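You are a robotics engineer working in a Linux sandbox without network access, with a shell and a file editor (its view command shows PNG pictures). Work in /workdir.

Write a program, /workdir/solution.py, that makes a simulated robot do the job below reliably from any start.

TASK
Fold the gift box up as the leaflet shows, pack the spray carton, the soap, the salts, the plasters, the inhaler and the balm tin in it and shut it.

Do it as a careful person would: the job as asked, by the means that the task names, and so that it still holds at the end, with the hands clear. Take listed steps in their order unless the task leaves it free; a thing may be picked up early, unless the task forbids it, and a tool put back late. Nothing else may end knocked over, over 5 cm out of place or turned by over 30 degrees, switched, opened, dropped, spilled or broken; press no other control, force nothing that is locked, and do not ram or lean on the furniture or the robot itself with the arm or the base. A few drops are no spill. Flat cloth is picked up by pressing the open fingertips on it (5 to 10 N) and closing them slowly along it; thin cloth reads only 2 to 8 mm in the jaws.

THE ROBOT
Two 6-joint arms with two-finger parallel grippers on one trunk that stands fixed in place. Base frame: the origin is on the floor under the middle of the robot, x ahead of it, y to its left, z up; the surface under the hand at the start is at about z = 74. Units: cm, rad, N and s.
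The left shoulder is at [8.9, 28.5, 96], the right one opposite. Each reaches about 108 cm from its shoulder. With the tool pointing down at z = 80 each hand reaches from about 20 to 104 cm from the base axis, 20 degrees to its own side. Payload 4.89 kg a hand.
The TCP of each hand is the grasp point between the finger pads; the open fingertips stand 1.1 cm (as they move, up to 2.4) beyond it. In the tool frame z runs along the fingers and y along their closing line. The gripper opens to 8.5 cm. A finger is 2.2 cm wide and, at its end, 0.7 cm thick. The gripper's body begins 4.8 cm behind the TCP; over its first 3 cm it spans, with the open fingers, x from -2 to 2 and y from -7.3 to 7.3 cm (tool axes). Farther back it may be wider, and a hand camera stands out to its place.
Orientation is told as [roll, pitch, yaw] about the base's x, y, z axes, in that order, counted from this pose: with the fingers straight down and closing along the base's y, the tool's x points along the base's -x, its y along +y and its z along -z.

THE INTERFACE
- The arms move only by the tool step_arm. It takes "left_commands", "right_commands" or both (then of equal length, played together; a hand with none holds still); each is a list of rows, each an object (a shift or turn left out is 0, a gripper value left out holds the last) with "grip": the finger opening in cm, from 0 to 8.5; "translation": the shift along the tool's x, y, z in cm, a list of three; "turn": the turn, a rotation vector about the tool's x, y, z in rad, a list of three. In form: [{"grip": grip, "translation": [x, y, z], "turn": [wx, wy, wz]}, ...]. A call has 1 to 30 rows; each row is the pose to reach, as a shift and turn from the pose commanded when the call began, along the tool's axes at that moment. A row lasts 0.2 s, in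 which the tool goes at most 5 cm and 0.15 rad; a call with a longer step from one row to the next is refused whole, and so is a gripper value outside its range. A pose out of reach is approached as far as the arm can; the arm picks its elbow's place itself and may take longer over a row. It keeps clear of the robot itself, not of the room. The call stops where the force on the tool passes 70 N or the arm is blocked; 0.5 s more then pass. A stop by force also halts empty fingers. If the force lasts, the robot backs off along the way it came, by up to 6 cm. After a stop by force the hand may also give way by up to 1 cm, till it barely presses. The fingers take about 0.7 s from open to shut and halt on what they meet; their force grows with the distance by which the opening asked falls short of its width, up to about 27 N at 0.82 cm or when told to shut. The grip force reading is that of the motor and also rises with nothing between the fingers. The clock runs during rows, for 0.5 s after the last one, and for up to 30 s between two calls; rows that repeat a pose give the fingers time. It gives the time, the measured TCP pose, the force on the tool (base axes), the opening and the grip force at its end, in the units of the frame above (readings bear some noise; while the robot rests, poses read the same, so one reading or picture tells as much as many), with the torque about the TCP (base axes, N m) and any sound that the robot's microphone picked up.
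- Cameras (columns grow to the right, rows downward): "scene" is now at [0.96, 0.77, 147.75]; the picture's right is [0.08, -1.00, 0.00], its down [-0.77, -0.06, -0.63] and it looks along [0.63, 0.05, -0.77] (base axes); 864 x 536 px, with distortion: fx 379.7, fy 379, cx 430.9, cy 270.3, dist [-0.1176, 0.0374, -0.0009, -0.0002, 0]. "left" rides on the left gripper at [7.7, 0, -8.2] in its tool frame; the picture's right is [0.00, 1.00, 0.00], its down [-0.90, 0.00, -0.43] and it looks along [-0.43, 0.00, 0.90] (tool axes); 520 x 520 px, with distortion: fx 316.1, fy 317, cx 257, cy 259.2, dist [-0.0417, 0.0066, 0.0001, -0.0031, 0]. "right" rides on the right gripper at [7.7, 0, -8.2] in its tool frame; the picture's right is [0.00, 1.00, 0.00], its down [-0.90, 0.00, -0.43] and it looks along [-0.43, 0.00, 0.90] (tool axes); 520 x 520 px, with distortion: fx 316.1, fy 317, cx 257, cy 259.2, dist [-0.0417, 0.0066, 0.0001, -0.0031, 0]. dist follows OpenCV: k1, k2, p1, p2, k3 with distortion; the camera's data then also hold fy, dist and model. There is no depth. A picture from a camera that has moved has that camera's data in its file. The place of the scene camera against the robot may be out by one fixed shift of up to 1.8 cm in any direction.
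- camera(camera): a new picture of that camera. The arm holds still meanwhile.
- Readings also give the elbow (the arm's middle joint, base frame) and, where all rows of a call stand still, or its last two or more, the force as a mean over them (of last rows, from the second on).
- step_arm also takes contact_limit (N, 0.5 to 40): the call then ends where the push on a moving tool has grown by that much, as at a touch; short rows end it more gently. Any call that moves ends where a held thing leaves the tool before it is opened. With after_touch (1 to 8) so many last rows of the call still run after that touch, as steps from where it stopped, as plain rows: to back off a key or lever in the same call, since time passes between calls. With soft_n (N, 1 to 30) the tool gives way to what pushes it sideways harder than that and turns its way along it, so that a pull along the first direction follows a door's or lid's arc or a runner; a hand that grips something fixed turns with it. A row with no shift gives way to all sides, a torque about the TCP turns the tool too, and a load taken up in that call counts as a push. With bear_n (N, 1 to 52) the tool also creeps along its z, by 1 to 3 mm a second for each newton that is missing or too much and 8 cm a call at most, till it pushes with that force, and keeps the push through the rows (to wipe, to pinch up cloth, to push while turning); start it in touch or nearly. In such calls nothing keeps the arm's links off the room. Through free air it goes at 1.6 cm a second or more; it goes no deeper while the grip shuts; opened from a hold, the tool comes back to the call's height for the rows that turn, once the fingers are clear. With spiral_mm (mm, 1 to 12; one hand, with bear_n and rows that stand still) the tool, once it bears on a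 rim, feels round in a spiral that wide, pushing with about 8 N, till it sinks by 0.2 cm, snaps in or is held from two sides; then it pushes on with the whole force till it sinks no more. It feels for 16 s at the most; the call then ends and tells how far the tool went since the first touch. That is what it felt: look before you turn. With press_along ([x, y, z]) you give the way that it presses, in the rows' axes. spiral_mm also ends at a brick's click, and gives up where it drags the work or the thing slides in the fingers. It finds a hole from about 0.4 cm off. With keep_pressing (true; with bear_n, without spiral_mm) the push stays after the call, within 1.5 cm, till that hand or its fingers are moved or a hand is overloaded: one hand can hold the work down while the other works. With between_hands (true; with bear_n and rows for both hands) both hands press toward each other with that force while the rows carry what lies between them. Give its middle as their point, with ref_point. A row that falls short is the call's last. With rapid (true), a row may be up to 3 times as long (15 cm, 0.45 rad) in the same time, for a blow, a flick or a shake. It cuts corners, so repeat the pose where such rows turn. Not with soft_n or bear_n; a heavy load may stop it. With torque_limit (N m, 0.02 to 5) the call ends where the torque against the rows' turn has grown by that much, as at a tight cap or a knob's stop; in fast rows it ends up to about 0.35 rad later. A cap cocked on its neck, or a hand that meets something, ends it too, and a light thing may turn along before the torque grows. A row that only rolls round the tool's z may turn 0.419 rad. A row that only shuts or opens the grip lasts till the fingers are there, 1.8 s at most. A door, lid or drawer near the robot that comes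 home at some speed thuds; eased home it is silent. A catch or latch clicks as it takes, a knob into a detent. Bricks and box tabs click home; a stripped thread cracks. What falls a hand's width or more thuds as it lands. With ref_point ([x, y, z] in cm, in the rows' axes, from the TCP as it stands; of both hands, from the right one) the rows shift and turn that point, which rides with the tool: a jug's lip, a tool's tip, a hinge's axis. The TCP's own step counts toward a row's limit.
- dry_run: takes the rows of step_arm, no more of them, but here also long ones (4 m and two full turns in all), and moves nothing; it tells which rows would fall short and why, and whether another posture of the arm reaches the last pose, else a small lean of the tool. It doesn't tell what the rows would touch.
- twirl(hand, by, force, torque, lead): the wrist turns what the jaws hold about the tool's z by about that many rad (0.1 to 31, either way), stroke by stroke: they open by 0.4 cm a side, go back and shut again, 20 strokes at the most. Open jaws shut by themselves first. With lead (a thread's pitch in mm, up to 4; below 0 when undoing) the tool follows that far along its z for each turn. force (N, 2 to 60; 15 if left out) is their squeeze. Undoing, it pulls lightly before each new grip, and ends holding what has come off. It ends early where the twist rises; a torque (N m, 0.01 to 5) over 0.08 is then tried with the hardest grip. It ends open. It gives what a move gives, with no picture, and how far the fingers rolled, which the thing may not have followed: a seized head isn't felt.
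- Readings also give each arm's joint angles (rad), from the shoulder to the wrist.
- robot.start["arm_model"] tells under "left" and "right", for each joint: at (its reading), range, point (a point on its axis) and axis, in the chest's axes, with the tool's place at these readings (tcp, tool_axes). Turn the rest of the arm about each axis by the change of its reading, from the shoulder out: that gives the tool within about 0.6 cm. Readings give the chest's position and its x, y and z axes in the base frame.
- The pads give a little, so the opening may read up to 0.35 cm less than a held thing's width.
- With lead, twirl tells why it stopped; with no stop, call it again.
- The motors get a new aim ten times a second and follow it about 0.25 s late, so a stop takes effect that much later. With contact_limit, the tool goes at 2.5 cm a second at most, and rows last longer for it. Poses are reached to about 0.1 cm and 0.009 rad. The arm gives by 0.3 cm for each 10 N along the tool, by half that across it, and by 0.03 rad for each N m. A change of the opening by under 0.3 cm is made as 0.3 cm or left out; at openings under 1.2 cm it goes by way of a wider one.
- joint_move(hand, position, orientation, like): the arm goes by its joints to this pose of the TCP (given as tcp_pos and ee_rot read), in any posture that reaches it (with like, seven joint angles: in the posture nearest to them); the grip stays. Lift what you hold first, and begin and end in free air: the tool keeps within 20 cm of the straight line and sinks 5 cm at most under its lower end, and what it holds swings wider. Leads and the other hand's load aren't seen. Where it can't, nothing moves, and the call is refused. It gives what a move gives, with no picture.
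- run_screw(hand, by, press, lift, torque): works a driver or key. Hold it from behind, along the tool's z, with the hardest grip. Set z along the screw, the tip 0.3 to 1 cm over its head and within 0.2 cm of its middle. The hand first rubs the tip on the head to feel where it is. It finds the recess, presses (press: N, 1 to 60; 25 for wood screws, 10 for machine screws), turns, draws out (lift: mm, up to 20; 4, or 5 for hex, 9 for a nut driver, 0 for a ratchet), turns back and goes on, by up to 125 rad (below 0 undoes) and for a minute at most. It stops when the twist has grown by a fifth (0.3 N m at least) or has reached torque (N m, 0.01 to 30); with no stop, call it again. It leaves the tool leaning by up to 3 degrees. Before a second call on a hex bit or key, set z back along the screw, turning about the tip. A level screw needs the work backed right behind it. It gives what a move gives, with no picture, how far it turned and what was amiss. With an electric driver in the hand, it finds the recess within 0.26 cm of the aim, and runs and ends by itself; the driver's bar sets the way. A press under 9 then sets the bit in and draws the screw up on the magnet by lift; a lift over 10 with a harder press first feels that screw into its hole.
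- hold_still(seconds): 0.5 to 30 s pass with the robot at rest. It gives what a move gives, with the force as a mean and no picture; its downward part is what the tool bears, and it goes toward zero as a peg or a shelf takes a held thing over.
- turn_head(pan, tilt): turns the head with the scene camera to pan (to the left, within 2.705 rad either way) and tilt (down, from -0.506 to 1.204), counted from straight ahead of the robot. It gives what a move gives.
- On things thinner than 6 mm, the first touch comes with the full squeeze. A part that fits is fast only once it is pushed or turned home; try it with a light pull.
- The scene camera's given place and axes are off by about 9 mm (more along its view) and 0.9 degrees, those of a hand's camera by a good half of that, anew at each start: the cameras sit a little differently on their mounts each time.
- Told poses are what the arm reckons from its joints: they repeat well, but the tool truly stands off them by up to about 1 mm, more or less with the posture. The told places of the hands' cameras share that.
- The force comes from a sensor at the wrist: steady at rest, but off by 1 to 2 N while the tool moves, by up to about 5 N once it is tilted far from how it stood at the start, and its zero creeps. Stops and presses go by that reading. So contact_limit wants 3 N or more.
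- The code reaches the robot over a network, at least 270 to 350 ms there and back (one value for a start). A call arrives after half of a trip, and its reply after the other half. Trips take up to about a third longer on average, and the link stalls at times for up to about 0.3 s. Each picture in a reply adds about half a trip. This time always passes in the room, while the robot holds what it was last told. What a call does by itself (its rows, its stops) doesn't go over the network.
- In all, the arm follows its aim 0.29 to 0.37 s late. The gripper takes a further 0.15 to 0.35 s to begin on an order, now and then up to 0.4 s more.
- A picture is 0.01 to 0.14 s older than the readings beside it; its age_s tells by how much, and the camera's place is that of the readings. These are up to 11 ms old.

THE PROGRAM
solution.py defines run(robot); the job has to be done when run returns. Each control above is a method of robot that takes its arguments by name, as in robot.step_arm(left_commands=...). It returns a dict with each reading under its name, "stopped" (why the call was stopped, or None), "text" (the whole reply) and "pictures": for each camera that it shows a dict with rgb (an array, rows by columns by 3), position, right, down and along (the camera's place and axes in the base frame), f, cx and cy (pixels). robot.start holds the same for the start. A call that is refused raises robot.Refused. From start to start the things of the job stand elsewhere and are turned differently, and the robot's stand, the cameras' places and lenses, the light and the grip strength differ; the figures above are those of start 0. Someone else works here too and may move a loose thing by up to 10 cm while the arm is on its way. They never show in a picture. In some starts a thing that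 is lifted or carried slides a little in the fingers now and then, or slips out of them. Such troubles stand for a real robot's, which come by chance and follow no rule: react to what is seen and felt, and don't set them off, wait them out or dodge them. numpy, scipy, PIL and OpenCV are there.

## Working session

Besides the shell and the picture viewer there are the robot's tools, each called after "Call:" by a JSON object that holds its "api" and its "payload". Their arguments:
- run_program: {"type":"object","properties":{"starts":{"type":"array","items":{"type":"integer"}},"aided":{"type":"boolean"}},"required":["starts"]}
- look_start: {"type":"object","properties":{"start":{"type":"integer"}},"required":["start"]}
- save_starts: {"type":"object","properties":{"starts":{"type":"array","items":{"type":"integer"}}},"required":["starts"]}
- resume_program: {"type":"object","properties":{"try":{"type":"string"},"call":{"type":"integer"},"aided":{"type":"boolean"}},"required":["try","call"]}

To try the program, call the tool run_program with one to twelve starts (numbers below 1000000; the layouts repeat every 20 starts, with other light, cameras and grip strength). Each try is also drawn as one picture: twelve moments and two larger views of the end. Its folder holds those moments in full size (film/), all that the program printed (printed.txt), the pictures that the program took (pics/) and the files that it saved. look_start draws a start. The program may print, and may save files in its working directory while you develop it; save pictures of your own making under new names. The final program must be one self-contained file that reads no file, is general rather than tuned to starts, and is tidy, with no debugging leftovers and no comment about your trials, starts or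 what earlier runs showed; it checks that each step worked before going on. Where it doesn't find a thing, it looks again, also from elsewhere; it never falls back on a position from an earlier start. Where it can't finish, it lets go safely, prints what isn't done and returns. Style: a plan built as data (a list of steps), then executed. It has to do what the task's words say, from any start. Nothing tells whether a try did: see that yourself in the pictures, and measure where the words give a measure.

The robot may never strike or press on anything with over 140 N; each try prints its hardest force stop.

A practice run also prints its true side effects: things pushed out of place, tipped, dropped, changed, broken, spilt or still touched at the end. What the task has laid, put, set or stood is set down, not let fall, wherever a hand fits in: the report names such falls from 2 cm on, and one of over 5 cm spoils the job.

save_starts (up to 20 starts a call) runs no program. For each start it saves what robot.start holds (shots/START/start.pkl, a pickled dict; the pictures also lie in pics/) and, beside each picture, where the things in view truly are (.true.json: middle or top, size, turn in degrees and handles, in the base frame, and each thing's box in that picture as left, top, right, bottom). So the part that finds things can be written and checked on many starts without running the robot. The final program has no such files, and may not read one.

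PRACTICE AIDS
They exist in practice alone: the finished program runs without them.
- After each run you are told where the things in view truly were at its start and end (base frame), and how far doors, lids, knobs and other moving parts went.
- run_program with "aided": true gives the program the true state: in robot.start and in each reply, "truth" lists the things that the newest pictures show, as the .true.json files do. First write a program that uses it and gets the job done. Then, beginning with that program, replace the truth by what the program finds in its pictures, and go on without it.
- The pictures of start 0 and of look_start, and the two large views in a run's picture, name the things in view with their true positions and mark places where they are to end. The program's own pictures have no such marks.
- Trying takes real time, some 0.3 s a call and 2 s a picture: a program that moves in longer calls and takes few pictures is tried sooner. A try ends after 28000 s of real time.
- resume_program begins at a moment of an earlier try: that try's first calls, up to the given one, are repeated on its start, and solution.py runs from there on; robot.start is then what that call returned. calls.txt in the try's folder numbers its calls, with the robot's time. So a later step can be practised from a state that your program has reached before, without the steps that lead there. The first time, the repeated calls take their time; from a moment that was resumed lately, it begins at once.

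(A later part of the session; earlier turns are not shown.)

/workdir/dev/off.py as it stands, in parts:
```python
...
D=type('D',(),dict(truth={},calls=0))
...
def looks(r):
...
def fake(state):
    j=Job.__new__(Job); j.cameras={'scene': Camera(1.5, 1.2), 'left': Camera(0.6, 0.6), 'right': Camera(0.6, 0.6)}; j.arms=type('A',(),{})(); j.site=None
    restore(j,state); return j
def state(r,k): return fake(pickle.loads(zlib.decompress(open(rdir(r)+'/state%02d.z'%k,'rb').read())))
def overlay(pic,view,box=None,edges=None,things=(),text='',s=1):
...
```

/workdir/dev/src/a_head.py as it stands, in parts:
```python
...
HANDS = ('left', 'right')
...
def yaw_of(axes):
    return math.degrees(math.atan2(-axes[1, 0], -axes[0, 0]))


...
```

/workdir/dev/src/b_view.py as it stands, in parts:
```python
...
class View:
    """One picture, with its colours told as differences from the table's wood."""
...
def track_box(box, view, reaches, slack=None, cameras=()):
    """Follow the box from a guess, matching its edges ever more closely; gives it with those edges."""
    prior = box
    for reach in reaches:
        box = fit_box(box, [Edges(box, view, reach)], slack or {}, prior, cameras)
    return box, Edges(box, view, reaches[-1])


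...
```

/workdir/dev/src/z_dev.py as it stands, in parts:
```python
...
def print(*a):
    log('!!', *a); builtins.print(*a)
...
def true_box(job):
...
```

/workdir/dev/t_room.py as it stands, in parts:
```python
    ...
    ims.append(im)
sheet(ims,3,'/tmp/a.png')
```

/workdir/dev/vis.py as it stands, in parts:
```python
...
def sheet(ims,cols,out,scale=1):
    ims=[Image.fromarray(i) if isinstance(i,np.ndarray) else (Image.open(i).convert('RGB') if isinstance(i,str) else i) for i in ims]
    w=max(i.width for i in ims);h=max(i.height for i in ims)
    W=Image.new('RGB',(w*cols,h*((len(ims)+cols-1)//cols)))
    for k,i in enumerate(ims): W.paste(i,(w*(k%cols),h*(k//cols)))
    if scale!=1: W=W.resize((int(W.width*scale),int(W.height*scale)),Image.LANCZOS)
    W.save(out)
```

```bash
cd /workdir/dev; cat src/h_fold.py src/k_plan.py src/z_dev.py
```

```text
# ---------------------------------------------------------------- folding

FINGER = 1.1
ON_BASE_FRONT, ON_BASE_BACK, ON_LID, ON_RIM = (0, -3.5, 0.4), (0, 3.5, 0.4), (0, 16.5, 0.4), (0, -7.1, 5.15)
TO_FRONT = (0, -1, 0)


@dataclass(frozen=True)
class Edge:
    """A free edge of the blank, and the point of the crease about which it is bent up."""
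    name: str
    hinge: tuple
    depth: float
    preload: float

    @property
    def outward(self):
        return PANELS[self.name].outward

    @property
    def x(self):
        return self.outward if self.outward[1] else vec(-1, 0, 0)

    def tip(self, reach, z):
        """Where the fingertips are when their side is reach out from the crease."""
        return vec(*self.hinge, z) + self.outward * (reach + FINGER)

    def pose(self, box, reach, z):
        return box.tool(self.tip(reach, z), x=self.x)

    def room(self, box, margin):
        """The points that the hand needs free to lift this edge."""
        return hand_points(self.pose(box, self.depth + 0.6, 0.05), 0, margin)


EDGES = {edge.name: edge for edge in (
    Edge('near side', (-9.65, 0), 4.78, 14), Edge('far side', (9.65, 0), 4.78, 14),
    Edge('near wing', (-9.2, 19), 3.94, 18), Edge('far wing', (9.2, 19), 3.94, 18),
    Edge('inner wall', (0, -12.3), 4.85, 15), Edge('flap', (0, 25.25), 3.95, 17))}


def roomy_place(job):
    """The nearest place for the blank at which the leaflet and bottles leave the fingers room at its edges."""
    fixtures, options = Relief(job.site), []
    shifts = [vec(-back, side, 0) for back in np.arange(0, 6.1, 0.5) for side in np.arange(-3, 3.1, 1.5)]
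    for margin in (1.0, 0.6, 0.2):
        points = np.vstack([edge.room(job.box, margin) for edge in EDGES.values()])
        options = [shift for shift in shifts if fixtures.rise(points + shift) < 0]
        if options:
            return min(options, key=np.linalg.norm)
    raise Trouble('there is no room round the blank')


def make_room(job):
    """Move things away from the blank's edges, and slide the blank clear of what has to stay."""
    arms, shift = job.arms, roomy_place(job)
    slide = np.linalg.norm(shift) > 0
    shift = shift + unit(shift) * 0.3 if slide else shift
    needed = [edge.room(job.box, 1.2) + shift for edge in EDGES.values()]
    needed += [job.box.surface() + shift * share for share in (0.5, 1, 1 + 1 / np.linalg.norm(shift))] if slide else []
    clear_away(job, np.vstack(needed))
    if slide:
        spots = {job.front_hand: -7, job.lid_hand: 21}
        job.park(job.lid_hand)
        for hand, v in spots.items():
            job.inspect(hand, (2, v, 14))
        down = {hand: job.box.tool((0, v, CARD - 0.3)) for hand, v in spots.items()}
        arms.play({hand: [shifted(pose, UP * 1.5)] for hand, pose in down.items()})
        arms.play({hand: [pose, pose, shifted(pose, shift), shifted(pose, shift)] for hand, pose in down.items()}, 0.4)
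        arms.play({hand: [shifted(pose, shift + UP * 12)] for hand, pose in down.items()})
        job.box = replace(job.box, x=job.box.x + shift[0], y=job.box.y + shift[1])
        for hand, v in spots.items():
            job.inspect(hand, (2, v, 14))
        if np.linalg.norm(roomy_place(job)) > 0.6:
            raise Trouble('the blank has not slid far enough')


def get_ready(job, hand, holding, tip, x=(-1, 0, 0), edge=None):
    """One hand holds the box down; the other, which is to work, looks at it from above tip."""
    for _ in range(3):
        job.hold(other_hand(hand), holding, 42)
        view = job.inspect(hand, (tip[0], tip[1], 12), x)
        if edge:
            job.note_things(view)
            clear_away(job, edge.room(job.box, 0.5))
        if job.is_holding(other_hand(hand), holding) and job.arms.tip(hand)[2] > job.box.table + 11:
            return
    raise Trouble('the box does not stay in place')


def lift_edge(job, hand, edge, top):
    """Start a crease: the finger pushes the edge toward it, hard enough to grip, and rises on an arc."""
    arms, box, depth = job.arms, job.box, edge.depth
    outward = box.way(*edge.outward)
    arms.go(hand, edge.pose(box, depth + 0.55, 9), edge.pose(box, depth + 0.55, 3.6))
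    if arms.go(hand, edge.pose(box, depth + 0.55, 0.55), step=0.5, touch=8):
        raise Trouble(f'something is in the way beside the {edge.name}')
    unloaded = arms.force(hand)
    reach, reached = depth - edge.preload * 0.045, 0
    way = [edge.pose(box, r, -0.25) for r in (depth + 0.55, depth + 0.55, depth, reach, reach, reach)]
    for angle in (25 / depth, 75 / depth, (75 / depth + top) / 2, top):
        way += [edge.pose(box, reach * cos(a) + 0.15 * sin(a), reach * sin(a) - 0.05)
                for a in np.linspace(reached, angle, 4)[1:]]
        arms.go(hand, *way)
        push = (arms.force(hand) - unloaded) @ (outward * cos(angle) + UP * sin(angle))
        if push < 2:
            break
        reach -= np.clip((edge.preload - push) * 0.04, -0.3, 0.3)
        way, reached = [], angle
    arms.shift(hand, outward * 1.5, outward * (depth + 0.6 - reach * cos(angle)))
    if push < 2:
        raise Trouble(f'the finger has slipped off the {edge.name}')


def bend(job, name, holding, overbend, dwell, least):
    """Bend a flat panel well past its place, so that it springs back to least degrees or more."""
    arms, hand, edge = job.arms, job.lid_hand, EDGES[name]
    depth, lever = edge.depth, edge.depth * 0.75
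    get_ready(job, hand, holding, edge.tip(depth, 0), edge.x, edge)
    box = job.box
    if box.angles.get(name, 0) < 14:
        lift_edge(job, hand, edge, 46)
    else:
        arms.go(hand, edge.pose(box, depth + 0.6, 9))

    def on_face(a):
        return edge.pose(box, lever * cos(a) + 0.15 * sin(a), 0.15 + lever * sin(a) - 0.15 * cos(a))

    on_edge = [edge.pose(box, depth * cos(a) + 0.15 * sin(a) - 0.2, max(0.25, depth * sin(a) - depth + lever))
               for a in range(15, 91, 10)]
    arms.go(hand, edge.pose(box, depth + 0.6, 0.25))
    arms.go(hand, *on_edge, *map(on_face, np.linspace(95, overbend, 6)), step=1.2)
    arms.wait(dwell)
    arms.go(hand, *map(on_face, np.linspace(overbend, overbend * 0.5 - 3, 6)[1:]))
    job.box = box.folded({name: overbend * 0.56})
    job.rise(hand)
    if job.measure(hand, name, np.arange(0, 121, 3), edge.tip(0, 12), edge.x) < least:
        raise Trouble(f'the {name} has sprung back too far')


def swing_ear(job, name):
    """Swing an ear of a standing side inward, well past its place."""
    arms = job.arms
    su, sv = (1 if 'far' in name else -1), (1 if 'back' in name else -1)
    hand, holding = (job.lid_hand, ON_BASE_FRONT) if sv > 0 else (job.front_hand, ON_BASE_BACK)

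    def tip(a):
        along, behind = vec(-su * sin(a), sv * cos(a), 0), vec(su * cos(a), sv * sin(a), 0)
        return vec(su * 9.8, sv * 6.84, 1.6) + along * 3.9 + behind * (0.15 + FINGER * abs(cos(a)) + 1.2 * abs(sin(a)))

    get_ready(job, hand, holding, tip(-35))
    box = job.box
    arms.go(hand, box.tool(tip(-35) + UP * 7), box.tool(tip(-35)))
    arms.go(hand, *[box.tool(tip(a)) for a in np.linspace(-35, 151, 18)[1:]])
    arms.wait(12)
    arms.go(hand, *[box.tool(tip(a)) for a in (136, 121, 106, 85, 75)], box.tool(tip(75) + UP * 10))
    job.box = box.folded({name: 87})
    if job.measure(hand, name, np.arange(0, 111, 5), (su * 7.5 + 4, sv * 11, 12)) < 65:
        raise Trouble(f'the {name} has sprung back too far')


def square_side(job, name):
    """Push a side upright again, so that its ear fits behind the front wall."""
    arms, hand, su = job.arms, job.front_hand, (1 if 'far' in name else -1)
    get_ready(job, hand, ON_BASE_BACK, (su * 13, -4))
    way = [job.box.tool((su * u, -4, z)) for u, z in ((13, 8.5), (13, 3.6), (10.7, 3.6), (10.7, 3.6), (12.5, 3.6))]
    arms.go(hand, *way, step=1.5)
    job.rise(hand)
    if job.measure(hand, name, np.arange(60, 106, 2), (su * 11, -4, 12)) < 80:
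        raise Trouble(f'the {name} leans outward')


def raise_front(job):
    """Start the inner wall's creases, then raise the front wall with it."""
    arms, hand, edge = job.arms, job.front_hand, EDGES['inner wall']
    get_ready(job, hand, ON_BASE_BACK, edge.tip(edge.depth, 0), edge.x, edge)
    box = job.box

    def at(out, z):
        return box.tool((0, -7.15 - out - FINGER, z), x=TO_FRONT)

    def on_edge(a):
        radius = np.interp(a, (7, 25), (9.7, 9.4))
        return at(radius * cos(a), radius * sin(a) - 0.95)

    if box.angles.get('front wall', 0) < 10:
        lift_edge(job, hand, edge, 52)
    arms.go(hand, at(10.6, 3), at(10.6, 0.2))
    for first, last in ((7, 30), (30, 50), (50, 75), (75, 103)):
        arms.go(hand, *map(on_edge, np.linspace(first, last, 6)))
    arms.wait(8)
    arms.go(hand, *map(on_edge, (90, 80, 70, 60, 50)), at(8, 8), at(9, 13))
    job.box = box.folded({'front wall': 51, 'wall top': 5, 'inner wall': 13})
    if job.measure(hand, 'front wall', np.arange(0, 91, 3), (0, -15, 15)) < 35:
        raise Trouble('the front wall has not stayed up')


def roll_inner_wall(job):
    """With one finger outside the front wall and one inside, roll the inner wall over and squeeze it home."""
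    arms, hand = job.arms, job.front_hand
    get_ready(job, hand, ON_BASE_BACK, (0, -17))
    box = job.box

    def at(inward, z, opening):
        """The inner finger's pad is inward of the front wall's crease."""
        return box.tool((0, -7.15 + inward - opening / 2, z), opening=opening)

    def on_inner_wall(a):
        along, behind = vec(sin(a), cos(a)), vec(-cos(a), sin(a))
        finger = np.array([(-0.35, 0), (0.35, 0), (0.95, 0.55)])
        contact = vec(-0.35, 4.98) + 4.1 * along + 0.15 * behind
        return at(*(contact - behind * min(finger @ behind)), 4.5)

    arms.go(hand, at(-9, 12, 4.5), at(-9, 7, 4.5), grip=4.5)
    arms.go(hand, *[at(-10 * cos(a) - 0.15 * sin(a) - 1.3, 10 * sin(a) - 1.2, 4.5) for a in range(54, 91, 9)])
    arms.go(hand, *map(on_inner_wall, np.linspace(0, 100, 13)[1:]))
    arms.go(hand, at(3.4, 4.3, 4.5))
    arms.grip(hand, 3.0)
    arms.go(hand, at(2.8, 4.3, 3), at(2.8, 1.7, 3), step=0.4)
    arms.clicks = 0
    for z in (1.7, 1.2, 0.7):
        arms.go(hand, at(2.3, z, 3), step=0.2)
        arms.grip(hand, 1.9)
        arms.grip(hand, 0)
        for _ in range(4):
            arms.wait(1.5)
            if arms.opening(hand) > 1.35:
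                arms.shift(hand, UP * 0.2)
        locked = arms.opening(hand) <= 1.35
        arms.grip(hand, 3.0)
        if locked:
            break
    job.rise(hand)
    job.box = box.folded({'front wall': 90, 'wall top': 82, 'inner wall': 97, 'near side': 89, 'far side': 89})
    if not locked:
        raise Trouble('the inner wall does not close against the front wall')


def click_tabs(job):
    """Press the wall's top until the two tabs are heard to click into the base."""
    arms, hand = job.arms, job.front_hand
    get_ready(job, hand, ON_BASE_BACK, (2, -9))
    for u in (0, 5, -5):
        arms.go(hand, job.box.tool((u, -6.8, 8)), job.box.tool((u, -6.8, 5.8)))
        arms.go(hand, job.box.tool((u, -6.8, 4.6)), step=0.3)
        arms.wait(1)
        job.rise(hand)
        if arms.clicks >= 2:
            return
    raise Trouble('the tabs have not clicked')


def raise_lid(job):
    """Take the lid by its flap and stand it up, which folds the back wall."""
    arms, hand = job.arms, job.lid_hand
    job.hold(job.front_hand, ON_RIM, 15, TO_FRONT)
    job.inspect(hand, (2, 27, 13))
    box = job.box

    def at(a, opening, back=0.0):
        slope = min(a + 57, 132)
        along = vec(0, cos(slope), sin(slope))
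        crease = vec(0, 7.15 + 18.1 * cos(a), 0.15 + 18.1 * sin(a))
        return box.tool(crease + along * (1.6 + back), -along, opening=opening)

    arms.go(hand, at(0, 2.5, 9), at(0, 2.5), grip=2.5)
    arms.grip(hand, 0)
    arms.go(hand, *[at(a, 0.3) for a in np.linspace(0, 88, 19)[1:]])
    arms.wait(5)
    arms.go(hand, *[at(a, 0.3) for a in np.linspace(88, 45, 9)[1:]])
    arms.grip(hand, 3)
    arms.go(hand, at(45, 3, 7))
    job.box = box.folded({'back wall': 50})
    job.let_up(job.front_hand)
    job.park(hand)
    if job.measure(job.front_hand, 'back wall', np.arange(0, 91, 3), (2, 2, 24)) < 30:
        raise Trouble('the back wall has not stayed up')


# ---------------------------------------------------------------- shutting

def on_lid(box, wall, lid):
    """The pose in which the lid hand's fingertips bear on the lid's outside, for these two creases' angles."""
    z, x = vec(0, -sin(30), -cos(30)), vec(0, cos(30), -sin(30))
    slope, lever = wall + lid, np.interp(lid, (0, 60), (12, 10))
    along, behind = vec(0, cos(slope), sin(slope)), vec(0, sin(slope), -cos(slope))
    crease = vec(0, 7.15 + 4.8 * cos(wall), 0.15 + 4.8 * sin(wall)) + 0.15 * behind
    if slope < 60:
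        return box.tool(crease + 13.3 * along + (13.3 - lever) * z + vec(0, -0.15, 0) + FINGER * x, z, x)
    return box.tool(crease + lever * along + FINGER * (x if slope < 150 else behind * abs(x @ behind)), z, x)


def at_front(box, v, z, lean=30):
    """The pose that puts the corner of the front hand's fingertips at v and z, the hand leaning outward."""
    return box.tool(vec(0, v, z) - FINGER * vec(0, cos(lean), sin(lean)), (0, sin(lean), -cos(lean)), TO_FRONT)


def shut(job):
    """One hand lowers the lid; the other keeps the box from sliding and tucks the flap in."""
    arms, front, back = job.arms, job.front_hand, job.lid_hand
    job.hold(front, ON_RIM, 15, TO_FRONT)
    job.inspect(back, (2, 24, 26))
    box = job.box
    start = on_lid(box, 35, 0)
    job.travel(back, shifted(start, box.way(0, 3, 0)))
    arms.go(back, *[on_lid(box, wall, 0) for wall in np.linspace(35, 92, 18)])
    arms.go(back, *[on_lid(box, 90, lid) for lid in np.linspace(0, 52, 11)[1:]])
    job.holds.clear()
    arms.go(front, at_front(box, -6.4, 6.2), at_front(box, -8.6, 6.0), step=1.5)
    arms.settle(front)
    arms.go(front, at_front(box, -8.2, 3.0), at_front(box, -7.3, 3.0), step=1.5)
    arms.go(back, *[on_lid(box, 90, lid) for lid in (56, 60, 64, 67)])
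    arms.go(front, at_front(box, -9.5, 3.0), at_front(box, -10, 7.8, 5), at_front(box, -8.7, 7.8, 5))
    arms.go(front, *[at_front(box, -5.15 + 3.95 * cos(a), 9.71 + 3.95 * sin(a), np.interp(a, (215, 260), (5, 12)))
                     for a in np.linspace(210, 260, 10)])
    lids = np.linspace(67, 80, 7)[1:]
    arms.play({back: [on_lid(box, 90, lid) for lid in lids],
               front: [at_front(box, np.interp(lid, (67, 80), (-5.85, -6.1)), 5.75, 12) for lid in lids]})
    if arms.force(back)[2] > 15:
        raise Trouble('the lid does not go down')
    arms.go(front, at_front(box, -8, 6.2, 12), at_front(box, -9, 6), at_front(box, -8.2, 3.0), at_front(box, -7.4, 3.0))
    for lid in (86, 91, 95):
        arms.go(back, on_lid(box, 90, lid))
        if arms.force(back)[2] > 20:
            break
    arms.wait(2)
    job.rise(back, 14)
    arms.shift(front, box.way(0, -2, 0))
    job.rise(front)
    job.box = box.folded({'back wall': 88, 'lid': 94, 'flap': 86})
    job.park(back)
    if job.measure(front, 'lid', np.arange(40, 98, 2), (2, -10, 16)) < 87:
        raise Trouble('the lid has sprung open')
    job.park(front)


# ---------------------------------------------------------------- the plan

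@dataclass(frozen=True)
class Step:
    title: str
    action: object
    arguments: tuple = ()
    tries: int = 4


PLAN = [
    Step('find the blank and the things', survey),
    Step('make room round the blank', make_room),
    Step('fold the near side up', bend, ('near side', ON_BASE_FRONT, 153, 15, 75)),
    Step('fold the far side up', bend, ('far side', ON_BASE_FRONT, 153, 15, 75)),
    Step('fold the far back ear in', swing_ear, ('far back ear',)),
    Step('fold the near back ear in', swing_ear, ('near back ear',)),
    Step('fold the near front ear in', swing_ear, ('near front ear',)),
    Step('fold the far front ear in', swing_ear, ('far front ear',)),
    Step('square the far side', square_side, ('far side',)),
    Step('square the near side', square_side, ('near side',)),
    Step('raise the front wall', raise_front),
    Step('roll the inner wall over', roll_inner_wall),
    Step('click the tabs home', click_tabs),
    Step('fold the far wing in', bend, ('far wing', ON_LID, 174, 0.5, 88)),
    Step('fold the near wing in', bend, ('near wing', ON_LID, 174, 0.5, 88)),
    Step('fold the flap in', bend, ('flap', ON_LID, 103, 0.5, 42)),
    Step('raise the back wall and the lid', raise_lid),
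    Step('pack the soap', pack, ('soap', (-1.1, -0.3), 0, ACROSS)),
    Step('pack the balm tin', pack, ('balm tin', (-6.25, -0.4), 0, ACROSS)),
    Step('pack the inhaler', pack, ('inhaler', (-2.3, -4.1), 0, BY_ENDS)),
    Step('pack the plasters', pack, ('plasters', (5.15, -1.4), 0, ACROSS)),
    Step('pack the salts', pack, ('salts', (4.6, 3.2), 90, ACROSS)),
    Step('pack the spray carton', pack, ('spray carton', (-1.9, 3.8), 0, ACROSS)),
    Step('shut the lid', shut),
]


def recover(job):
    """Set down what is carried, and lift both hands clear."""
    try:
        if job.load:
            check_load(job, job.load)
            lay_aside(job, job.load)
    except Trouble as trouble:
        print(trouble)
    job.load, job.arms.carrying = None, False
    for hand in HANDS if job.box else ():
        try:
            job.holds.pop(hand, None)
            job.rise(hand)
            job.arms.settle(hand)
        except Trouble as trouble:
            print(trouble)


def attempt(job, step):
    for _ in range(step.tries):
        try:
            step.action(job, *step.arguments)
            return True
        except Trouble as trouble:
            print(f'{step.title}: {trouble}')
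            recover(job)
    return False


def run(robot):
    job = Job(robot)
    for index, step in enumerate(PLAN):
        if not attempt(job, step):
            print('Not done:', '; '.join(step.title for step in PLAN[index:]))
            return


# ---- dev hooks
import pickle, base64, zlib, time, builtins
RESUME = None
STOP_AFTER = None
#@CONFIG
np.set_printoptions(suppress=True, precision=2, linewidth=200)
def log(*a):
    with open('log.txt', 'a') as f: builtins.print(*a, file=f)
def print(*a):
    log('!!', *a); builtins.print(*a)
D = type('D', (), dict(calls=0, truth={}, job=None, pic=None))
_call = Arms.call
def call(self, control, **arguments):
    reply = _call(self, control, **arguments)
    D.calls += 1
    if control == 'camera':
        D.truth = {t['name']: t for t in reply.get('truth', [])}; D.pic = D.calls
        with open('looks.pkl', 'ab') as f:
            pickle.dump(dict(call=D.calls, camera=arguments['camera'], truth=D.truth, state=dump(D.job, False), pose={h: self.pose(h) for h in HANDS}, w={h: self.opening(h) for h in HANDS}), f)
    if reply.get('stopped') and 'contact_limit' not in arguments: log('   stop', D.calls, reply['stopped'][:90])
    for l in reply['text'].splitlines():
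        if l.startswith('heard'): log('  ', D.calls, l)
    return reply
Arms.call = call
def true_box(job):
    T = D.truth
    if 'gift box' not in T: return None
    c = T['gift box']['centre']; y = []; angles = {}
    for n, t in T.items():
        if n[9:] in ('front wall', 'wall top', 'inner wall', 'back wall', 'lid', 'lid flap'): y.append(math.degrees(math.atan(t['axis'][1] / t['axis'][0])))
        if n[9:] in ('left side', 'right side'): y.append(math.degrees(math.atan(-t['axis'][0] / t['axis'][1])))
        if 'now' in t:
            far = 'left' if job.box.lid_side < 0 else 'right'
            m = n[9:].replace('lid flap', 'flap').replace('lid wing', 'wing').replace(far, 'far').replace(other_hand(far), 'near')
            angles[m] = t['now']
    return Box(c[0], c[1], np.mean(y) if y else wrap(T['gift box']['yaw'], 180), job.box.lid_side, 74.0, angles)
def short(n): return ''.join(w[0] for w in n.split()) if ' ' in n else n
def box_error(job):
    t = true_box(job)
    if t is None: return 'no truth'
    e = t.local(vec(job.box.x, job.box.y, 74))
    off = ' '.join('%s %.0f/%.0f' % (short(n), job.box.angles.get(n, 0), a) for n, a in t.angles.items() if abs(a - job.box.angles.get(n, 0)) > 3.5)
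    return 'err %.2f %.2f %.1f %s' % (e[0], e[1], job.box.yaw - t.yaw, off)
_follow = Job.follow_box
def follow(self, view):
    ok = _follow(self, view); e = Edges(self.box, view, 0.2)
    log('   pic', D.pic, 'ok' if ok else 'LOST', e.found, e.missing, box_error(self)); return ok
Job.follow_box = follow
def dump(job, full=True):
    s = dict(box=job.box and vars(job.box).copy(), cameras={k: (c.mount.copy(), c.wood.copy()) for k, c in job.cameras.items()},
             things={k: vars(t).copy() for k, t in job.things.items()}, packed=set(job.packed), holds=dict(job.holds), calls=D.calls, clicks=job.arms.clicks)
    if full and job.site:
        s['site'] = {k: (v.astype(np.float16) if k == 'behind_edge' else v) for k, v in vars(job.site).items() if k != 'grid'}
        s['aim'] = dict(job.arms.aim)
    return s
def restore(job, s):
    job.box = Box(**s['box']); job.things = {k: Thing(**t) for k, t in s['things'].items()}; job.packed = s['packed']; job.holds = s['holds']
    for k, (m, w) in s['cameras'].items(): job.cameras[k].mount, job.cameras[k].wood = m, w
    if 'site' in s:
        job.site = Site.__new__(Site); vars(job.site).update(s['site']); job.site.grid = Grid((15, -90), (115, 90), 0.35, job.site.table)
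        job.site.behind_edge = job.site.behind_edge.astype(float); job.arms.aim = s['aim']
    D.calls = s['calls']; job.arms.clicks = s['clicks']
_init = Job.__init__
def init(self, robot):
    _init(self, robot); D.job = self
    if RESUME: restore(self, pickle.loads(zlib.decompress(base64.b64decode(RESUME[1]))))
Job.__init__ = init
_attempt = attempt
def attempt(job, step):
    k = PLAN.index(step)
    if RESUME and k < RESUME[0] or STOP_AFTER is not None and k > STOP_AFTER: return True
    with open('state%02d.z' % k, 'wb') as f: f.write(zlib.compress(pickle.dumps(dump(job))))
    log('%d %s: call %d t %.0f' % (k, step.title, D.calls, job.arms.reading['t']))
    ok = _attempt(job, step)
    if k == 0 and ok:
        log('   table %.2f' % job.box.table, box_error(job), *[c.mount for c in job.cameras.values()], sorted(set(KINDS) - set(job.things)))
    with open('state%02d.z' % (k + 1), 'wb') as f: f.write(zlib.compress(pickle.dumps(dump(job))))
    return ok
```

```bash
cd /workdir/dev; cat off.py; ls ../runs | tail -3; sed -n 270,345p ../runs/037*/calls.txt | cut -c1-170; tail -25 ../runs/037*/log.txt | cut -c1-200
```

```text
import sys,pickle,json,time,glob,zlib
for f in sorted(glob.glob('/workdir/dev/src/[a-j]_*.py')): exec(compile(open(f).read(),f,'exec'))
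_z=open('/workdir/dev/src/z_dev.py').read(); exec(_z[_z.index('def true_box'):_z.index('_follow =')]); exec(_z[_z.index('def restore'):_z.index('_init =')])
from vis import load,sheet
np.set_printoptions(suppress=True,precision=2,linewidth=200)
D=type('D',(),dict(truth={},calls=0))
def rdir(r): return sorted(glob.glob('/workdir/runs/%s*'%r),key=len)[0]
def looks(r):
    out=[]
    with open(rdir(r)+'/looks.pkl','rb') as f:
        while True:
            try: out.append(pickle.load(f))
            except EOFError: break
    fs=sorted(glob.glob(rdir(r)+'/pics/*.png'),key=lambda f:int(f.split('/')[-1].split('_')[0]))[-len(out):]
    for l,f in zip(out,fs): assert l['camera'] in f; l['pic']=load(f)
    return out
def fake(state):
    j=Job.__new__(Job); j.cameras={'scene': Camera(1.5, 1.2), 'left': Camera(0.6, 0.6), 'right': Camera(0.6, 0.6)}; j.arms=type('A',(),{})(); j.site=None
    restore(j,state); return j
def state(r,k): return fake(pickle.loads(zlib.decompress(open(rdir(r)+'/state%02d.z'%k,'rb').read())))
def overlay(pic,view,box=None,edges=None,things=(),text='',s=1):
    im=cv2.resize((255*(pic['rgb']/255.)**0.8).astype(np.uint8),None,fx=s,fy=s,interpolation=cv2.INTER_CUBIC)
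    P=lambda p:np.round(((p+0.5)*s-0.5)*16).astype(np.int32)
    if box:
        for f in box.faces():
            q=view.project(np.vstack([np.linspace(a,b,8) for a,b in zip(f,np.roll(f,-1,0))]))
            for a,b in zip(q,q[1:]):
                if min(a.min(),b.min())>-900: cv2.line(im,P(a),P(b),(255,0,255),1,cv2.LINE_AA,4)
    if edges:
        for p in edges.target: cv2.circle(im,P(p),24,(255,255,0),-1,cv2.LINE_AA,4)
        for p in edges.missed if hasattr(edges,'missed') else (): cv2.circle(im,P(p),24,(255,0,0),-1,cv2.LINE_AA,4)
    for t in things:
        c=t if isinstance(t,np.ndarray) else t.corners()
        cv2.polylines(im,[P(cv2.convexHull(view.project(c).astype(np.float32))[:,0])],True,(0,255,255),1,cv2.LINE_AA,4)
    cv2.putText(im,text,(4,14),0,0.45,(255,255,255),1); return im
036_start2
036_start7
037_start7
270 617.0 s step_arm
271 618.3 s hold_still
272 620.4 s step_arm
273 621.9 s step_arm
274 623.7 s step_arm
275 624.0 s camera
276 628.7 s step_arm
277 630.2 s step_arm
278 631.5 s hold_still
279 634.7 s step_arm
280 635.0 s camera
281 640.4 s step_arm
282 642.3 s step_arm
283 645.8 s step_arm
284 646.1 s camera
285 649.2 s step_arm
286 651.0 s step_arm
287 655.4 s step_arm
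288 661.2 s hold_still
289 663.8 s step_arm
290 665.6 s step_arm
291 666.9 s step_arm
292 668.3 s step_arm
293 669.6 s hold_still
294 672.8 s step_arm
295 674.1 s hold_still
296 675.3 s step_arm
297 676.6 s hold_still
298 677.8 s step_arm
299 679.2 s hold_still
300 684.1 s step_arm
301 684.5 s camera
302 689.8 s step_arm
303 691.8 s step_arm
304 694.4 s step_arm
305 694.7 s camera
306 695.4 s camera
307 698.0 s step_arm
308 698.4 s camera
309 699.1 s camera
310 701.3 s step_arm
311 701.6 s camera
312 702.4 s camera
313 704.1 s step_arm
314 705.5 s hold_still
315 706.6 s step_arm
316 707.9 s hold_still
317 711.0 s step_arm
318 715.4 s step_arm
319 715.7 s camera
320 716.5 s camera
321 718.9 s step_arm
322 719.2 s camera
323 719.9 s camera
324 722.3 s step_arm
325 722.6 s camera
326 723.4 s camera
327 724.9 s step_arm
328 726.2 s hold_still
329 727.4 s step_arm
330 728.7 s hold_still
331 730.5 s step_arm
332 730.8 s camera
333 731.5 s camera
334 733.7 s step_arm
335 734.0 s camera
336 734.8 s camera
337 737.0 s step_arm
338 737.3 s camera
339 738.1 s camera
340 739.6 s step_arm
341 741.0 s hold_still
342 742.1 s step_arm
343 743.4 s hold_still
   pic 245 ok 91 2 err 0.16 -0.12 -0.0 nw 6/11
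   pic 259 ok 104 10 err 0.13 -0.08 -0.3 nw 69/93
   pic 259 ok 100 1 err 0.14 -0.09 -0.1 
15 fold the flap in: call 259 t 592
   pic 261 ok 60 2 err -0.02 0.02 0.1 
   pic 275 ok 63 4 err -0.03 -0.11 0.0 
   pic 275 ok 68 7 err -0.04 -0.13 0.1 
16 raise the back wall and the lid: call 275 t 624
   pic 280 ok 169 6 err -0.03 -0.10 0.1 ffe 85/90 nfe 85/90
   pic 284 ok 111 1 err -0.00 -0.14 -0.0 nfe 85/90 ffe 85/90
!! raise the back wall and the lid: the right hand does not reach its goal
   pic 301 ok 87 26 err -0.01 0.00 0.0 ffe 85/90 nfe 85/90
   pic 305 LOST 0 22 err -0.01 0.00 0.0 nfe 85/90 ffe 85/90
   pic 308 LOST 0 23 err -0.73 1.21 -14.4 nfe 85/90
   pic 311 LOST 0 21 err -0.73 1.18 -14.1 nfe 85/90
!! raise the back wall and the lid: the box is not where or as it should be
   pic 319 LOST 13 170 err -0.74 1.19 -14.4 
   pic 322 LOST 14 170 err -0.75 1.21 -13.9 
   pic 325 LOST 10 170 err -0.73 1.23 -14.2 
!! raise the back wall and the lid: the box is not where or as it should be
   pic 332 LOST 13 169 err -0.71 1.22 -14.2 
   pic 335 LOST 10 164 err -0.74 1.24 -14.1 
   pic 338 LOST 10 172 err -0.74 1.22 -14.2 
!! raise the back wall and the lid: the box is not where or as it should be
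!! Not done: raise the back wall and the lid; pack the soap; pack the balm tin; pack the inhaler; pack the plasters; pack the salts; pack the spray carton; shut the lid
```

```bash
cd /workdir/dev; ls ../runs/037*; ls ../runs/037*/film; python3 - <<'E'
from off import *
j=state('037',16); print(j.box, j.lid_hand); 
for h in HANDS: print(h, j.arms.aim[h][0], yaw_of(j.arms.aim[h][1]))
L=looks('037')
for l in L[-22:-15]: print(l['call'],l['camera'],{h:(l['pose'][h][0],round(yaw_of(l['pose'][h][1]))) for h in HANDS})
E
```

```text
calls.txt
film
film.png
log.txt
looks.pkl
pics
printed.txt
solution.py
state00.z
state01.z
state02.z
state03.z
state04.z
state05.z
state06.z
state07.z
state08.z
state09.z
state10.z
state11.z
state12.z
state13.z
state14.z
state15.z
state16.z
state17.z
00_0s.png
01_31s.png
02_64s.png
03_115s.png
04_186s.png
05_277s.png
06_404s.png
07_557s.png
08_695s.png
09_716s.png
10_732s.png
11_744s.png
Box(x=np.float64(71.21157490264265), y=np.float64(5.832713402365466), yaw=np.float64(-22.91682437837315), lid_side=-1, table=np.float64(73.9900635996407), angles={'near side': 89, 'far side': 89, 'far back ear': 90.0, 'near back ear': 85.0, 'near front ear': 85.0, 'far front ear': 85.0, 'front wall': 90, 'wall top': 82, 'inner wall': 97, 'far wing': 90.0, 'near wing': 93.0, 'flap': 51.0}) right
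left [64.86 -8.25 76.37] -23.090199143772182
right [ 60.77 -18.64  88.44] 66.86417469176708
275 right {'left': (array([65.25, -8.28, 76.37]), -23), 'right': (array([ 60.77, -18.64,  88.44]), 67)}
280 left {'left': (array([75.81, 11.57, 92.43]), -23), 'right': (array([ 65.41, -28.2 ,  98.27]), 1)}
284 right {'left': (array([74.34, 13.52, 81.02]), -113), 'right': (array([ 62.41, -19.87,  89.38]), -22)}
301 left {'left': (array([75.71, 11.56, 92.49]), -23), 'right': (array([ 63.76, -30.96,  97.87]), 0)}
305 right {'left': (array([73.92, 12.43, 81.06]), -113), 'right': (array([ 61.89, -20.99,  89.4 ]), -23)}
306 scene {'left': (array([73.92, 12.43, 81.06]), -113), 'right': (array([ 61.89, -20.99,  89.4 ]), -23)}
308 right {'left': (array([73.92, 12.41, 81.05]), -113), 'right': (array([ 54.66, -18.76,  89.43]), -37)}
```

```bash
cd /workdir/dev; cut -c1-150 ../runs/037*/log.txt | head -78
```

```text
0 find the blank and the things: call 0 t 0
   table 73.99 err -0.02 -0.16 0.4  [ 0.84  0.88  0.91  0.38  0.78 -0.71] [ 0.18  0.47  0.06  0.71 -0.04  0.32] [-0.19  0.22 -1.25 -0.04 -0.07  0.15] 
1 make room round the blank: call 17 t 30
   pic 20 ok 105 0 err -0.00 -0.23 0.3 
   pic 22 ok 119 2 err -0.04 -0.11 0.4 
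   pic 27 ok 105 1 err 0.01 -0.24 0.1 
   pic 29 ok 116 2 err -0.03 -0.16 0.3 
2 fold the near side up: call 29 t 53
   pic 32 ok 125 5 err -0.00 -0.20 0.2 
   pic 36 ok 99 1 err -0.07 -0.25 0.1 
   pic 50 ok 65 47 err 0.15 -0.23 -0.3 ns 90/86 nfe 0/-10
   pic 50 ok 91 32 err 0.16 -0.23 -0.3 nfe 0/-10
3 fold the far side up: call 50 t 108
   pic 52 ok 90 0 err 0.03 -0.10 0.1 nfe 0/-10
   pic 66 ok 47 21 err 0.01 -0.17 0.4 ffe 0/-8 nfe 0/-10
   pic 66 ok 52 15 err 0.01 -0.17 0.4 ffe 0/-8 nfe 0/-10
4 fold the far back ear in: call 66 t 152
   pic 68 ok 56 7 err -0.01 -0.15 0.4 ffe 0/-8 nfe 0/-10 fbe 0/-8
   pic 74 ok 56 20 err -0.03 -0.17 0.4 nfe 0/-10 ffe 0/-8
   pic 74 ok 56 20 err -0.03 -0.17 0.4 nfe 0/-10 ffe 0/-8
5 fold the near back ear in: call 74 t 179
   pic 76 ok 120 22 err 0.11 -0.20 -0.1 nfe 0/-10 ffe 0/-8 nbe 0/-10
   pic 82 ok 130 8 err -0.04 -0.14 0.1 ffe 0/-8 nfe 0/-10
   pic 82 ok 130 8 err -0.04 -0.14 0.1 ffe 0/-8 nfe 0/-10
6 fold the near front ear in: call 82 t 207
   pic 87 ok 144 31 err 0.06 -0.32 0.3 ffe 0/-8
   pic 91 ok 68 24 err 0.16 -0.19 0.5 nfe 0/-10
   pic 97 ok 79 14 err 0.03 -0.14 0.4 nfe 0/85
   pic 97 ok 79 14 err 0.03 -0.14 0.4 nfe 0/85
!! fold the near front ear in: the near front ear has sprung back too far
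   pic 104 ok 142 40 err 0.04 -0.30 0.4 nfe 0/85 ffe 0/-8
   pic 108 ok 89 14 err 0.12 -0.21 0.6 nfe 0/85
   pic 114 ok 66 26 err 0.14 -0.21 0.0 
   pic 114 ok 67 26 err 0.14 -0.21 0.0 
7 fold the far front ear in: call 114 t 299
   pic 116 ok 21 34 err 0.01 -0.22 -0.1 ffe 0/-8
   pic 122 ok 42 17 err -0.08 -0.18 -0.2 ffe 90/85
   pic 122 ok 44 19 err -0.09 -0.18 -0.3 
8 square the far side: call 122 t 326
   pic 124 ok 43 31 err -0.05 -0.21 -0.0 
   pic 128 ok 67 13 err -0.04 -0.19 0.0 
   pic 128 ok 67 13 err -0.04 -0.19 0.0 
9 square the near side: call 128 t 336
   pic 130 ok 94 9 err 0.14 -0.25 0.0 
   pic 134 ok 104 3 err 0.15 -0.25 -0.1 
   pic 134 ok 104 3 err 0.15 -0.25 -0.1 
10 raise the front wall: call 134 t 348
   pic 136 ok 76 2 err 0.05 -0.21 -0.2 
   pic 152 ok 98 4 err 0.02 -0.05 -0.2 
   pic 152 ok 97 4 err 0.02 -0.06 -0.2 
11 roll the inner wall over: call 152 t 393
   pic 154 LOST 106 9 err 0.02 -0.06 -0.2 
   pic 157 LOST 87 24 err -0.01 -0.19 -0.4 
   pic 160 LOST 69 37 err 0.03 -0.09 -0.4 
!! roll the inner wall over: the box is not where or as it should be
   pic 168 ok 158 8 err 0.01 -0.18 -0.1 
   pic 172 ok 82 14 err 0.12 -0.08 -0.2 
   stop 178 stopped in row 5 (left hand): the held thing left the tool; the commanded pose is now the 
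12 click the tabs home: call 189 t 459
   pic 191 ok 76 18 err 0.10 -0.04 -0.1 wt 82/76 iw 97/103
   193 heard: click, click
13 fold the far wing in: call 195 t 469
   pic 200 ok 138 3 err -0.06 -0.04 -0.1 
   pic 204 ok 71 1 err 0.00 -0.09 -0.0 
   pic 218 ok 75 2 err -0.10 -0.05 0.1 
   pic 218 ok 75 2 err -0.10 -0.05 0.1 
14 fold the near wing in: call 218 t 514
   pic 220 ok 92 2 err 0.08 -0.07 -0.4 
   pic 234 ok 71 16 err 0.11 -0.06 -0.6 nw 27/11
   pic 234 ok 86 1 err 0.11 -0.07 -0.4 nw 6/11
!! fold the near wing in: the near wing has sprung back too far
   pic 241 ok 143 4 err -0.04 -0.05 -0.2 nw 6/11
   pic 245 ok 91 2 err 0.16 -0.12 -0.0 nw 6/11
   pic 259 ok 104 10 err 0.13 -0.08 -0.3 nw 69/93
   pic 259 ok 100 1 err 0.14 -0.09 -0.1 
15 fold the flap in: call 259 t 592
   pic 261 ok 60 2 err -0.02 0.02 0.1 
   pic 275 ok 63 4 err -0.03 -0.11 0.0 
```

```bash
cd /workdir/dev; python3 - <<'E'
from off import *
L={l['call']:l for l in looks('037')}
ims=[]
for c in (50,97,116,154,234,259):
    l=L[c]; j=fake(l['state']); D.truth=l['truth']; t=true_box(j); v=View(l['pic'],j.cameras[l['camera']])
    b=replace(j.box,angles=t.angles)
    b,e=track_box(b,v,(0.9,0.45,0.2),{n:1. for n in t.angles})
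    print(c,e.found,e.missing,{k:round(a) for k,a in t.angles.items()} if c==154 else '', {k:round(a) for k,a in j.box.angles.items()} if c==154 else '')
    ims.append(overlay(l['pic'],v,b,e,text=str(c)))
sheet(ims,3,'/tmp/a.png',1)
E
```

```text
50 109 10  
97 83 0  
116 62 0  
154 23 52 {'back wall': 0, 'far back ear': 88, 'near back ear': 87, 'inner wall': 12, 'far side': 85, 'near side': 85, 'wall top': 6, 'front wall': 51} {'near side': 86, 'far side': 84, 'far back ear': 90, 'near back ear': 85, 'near front ear': 85, 'far front ear': 85, 'front wall': 51, 'wall top': 5, 'inner wall': 13}
234 87 8  
259 100 8  
```

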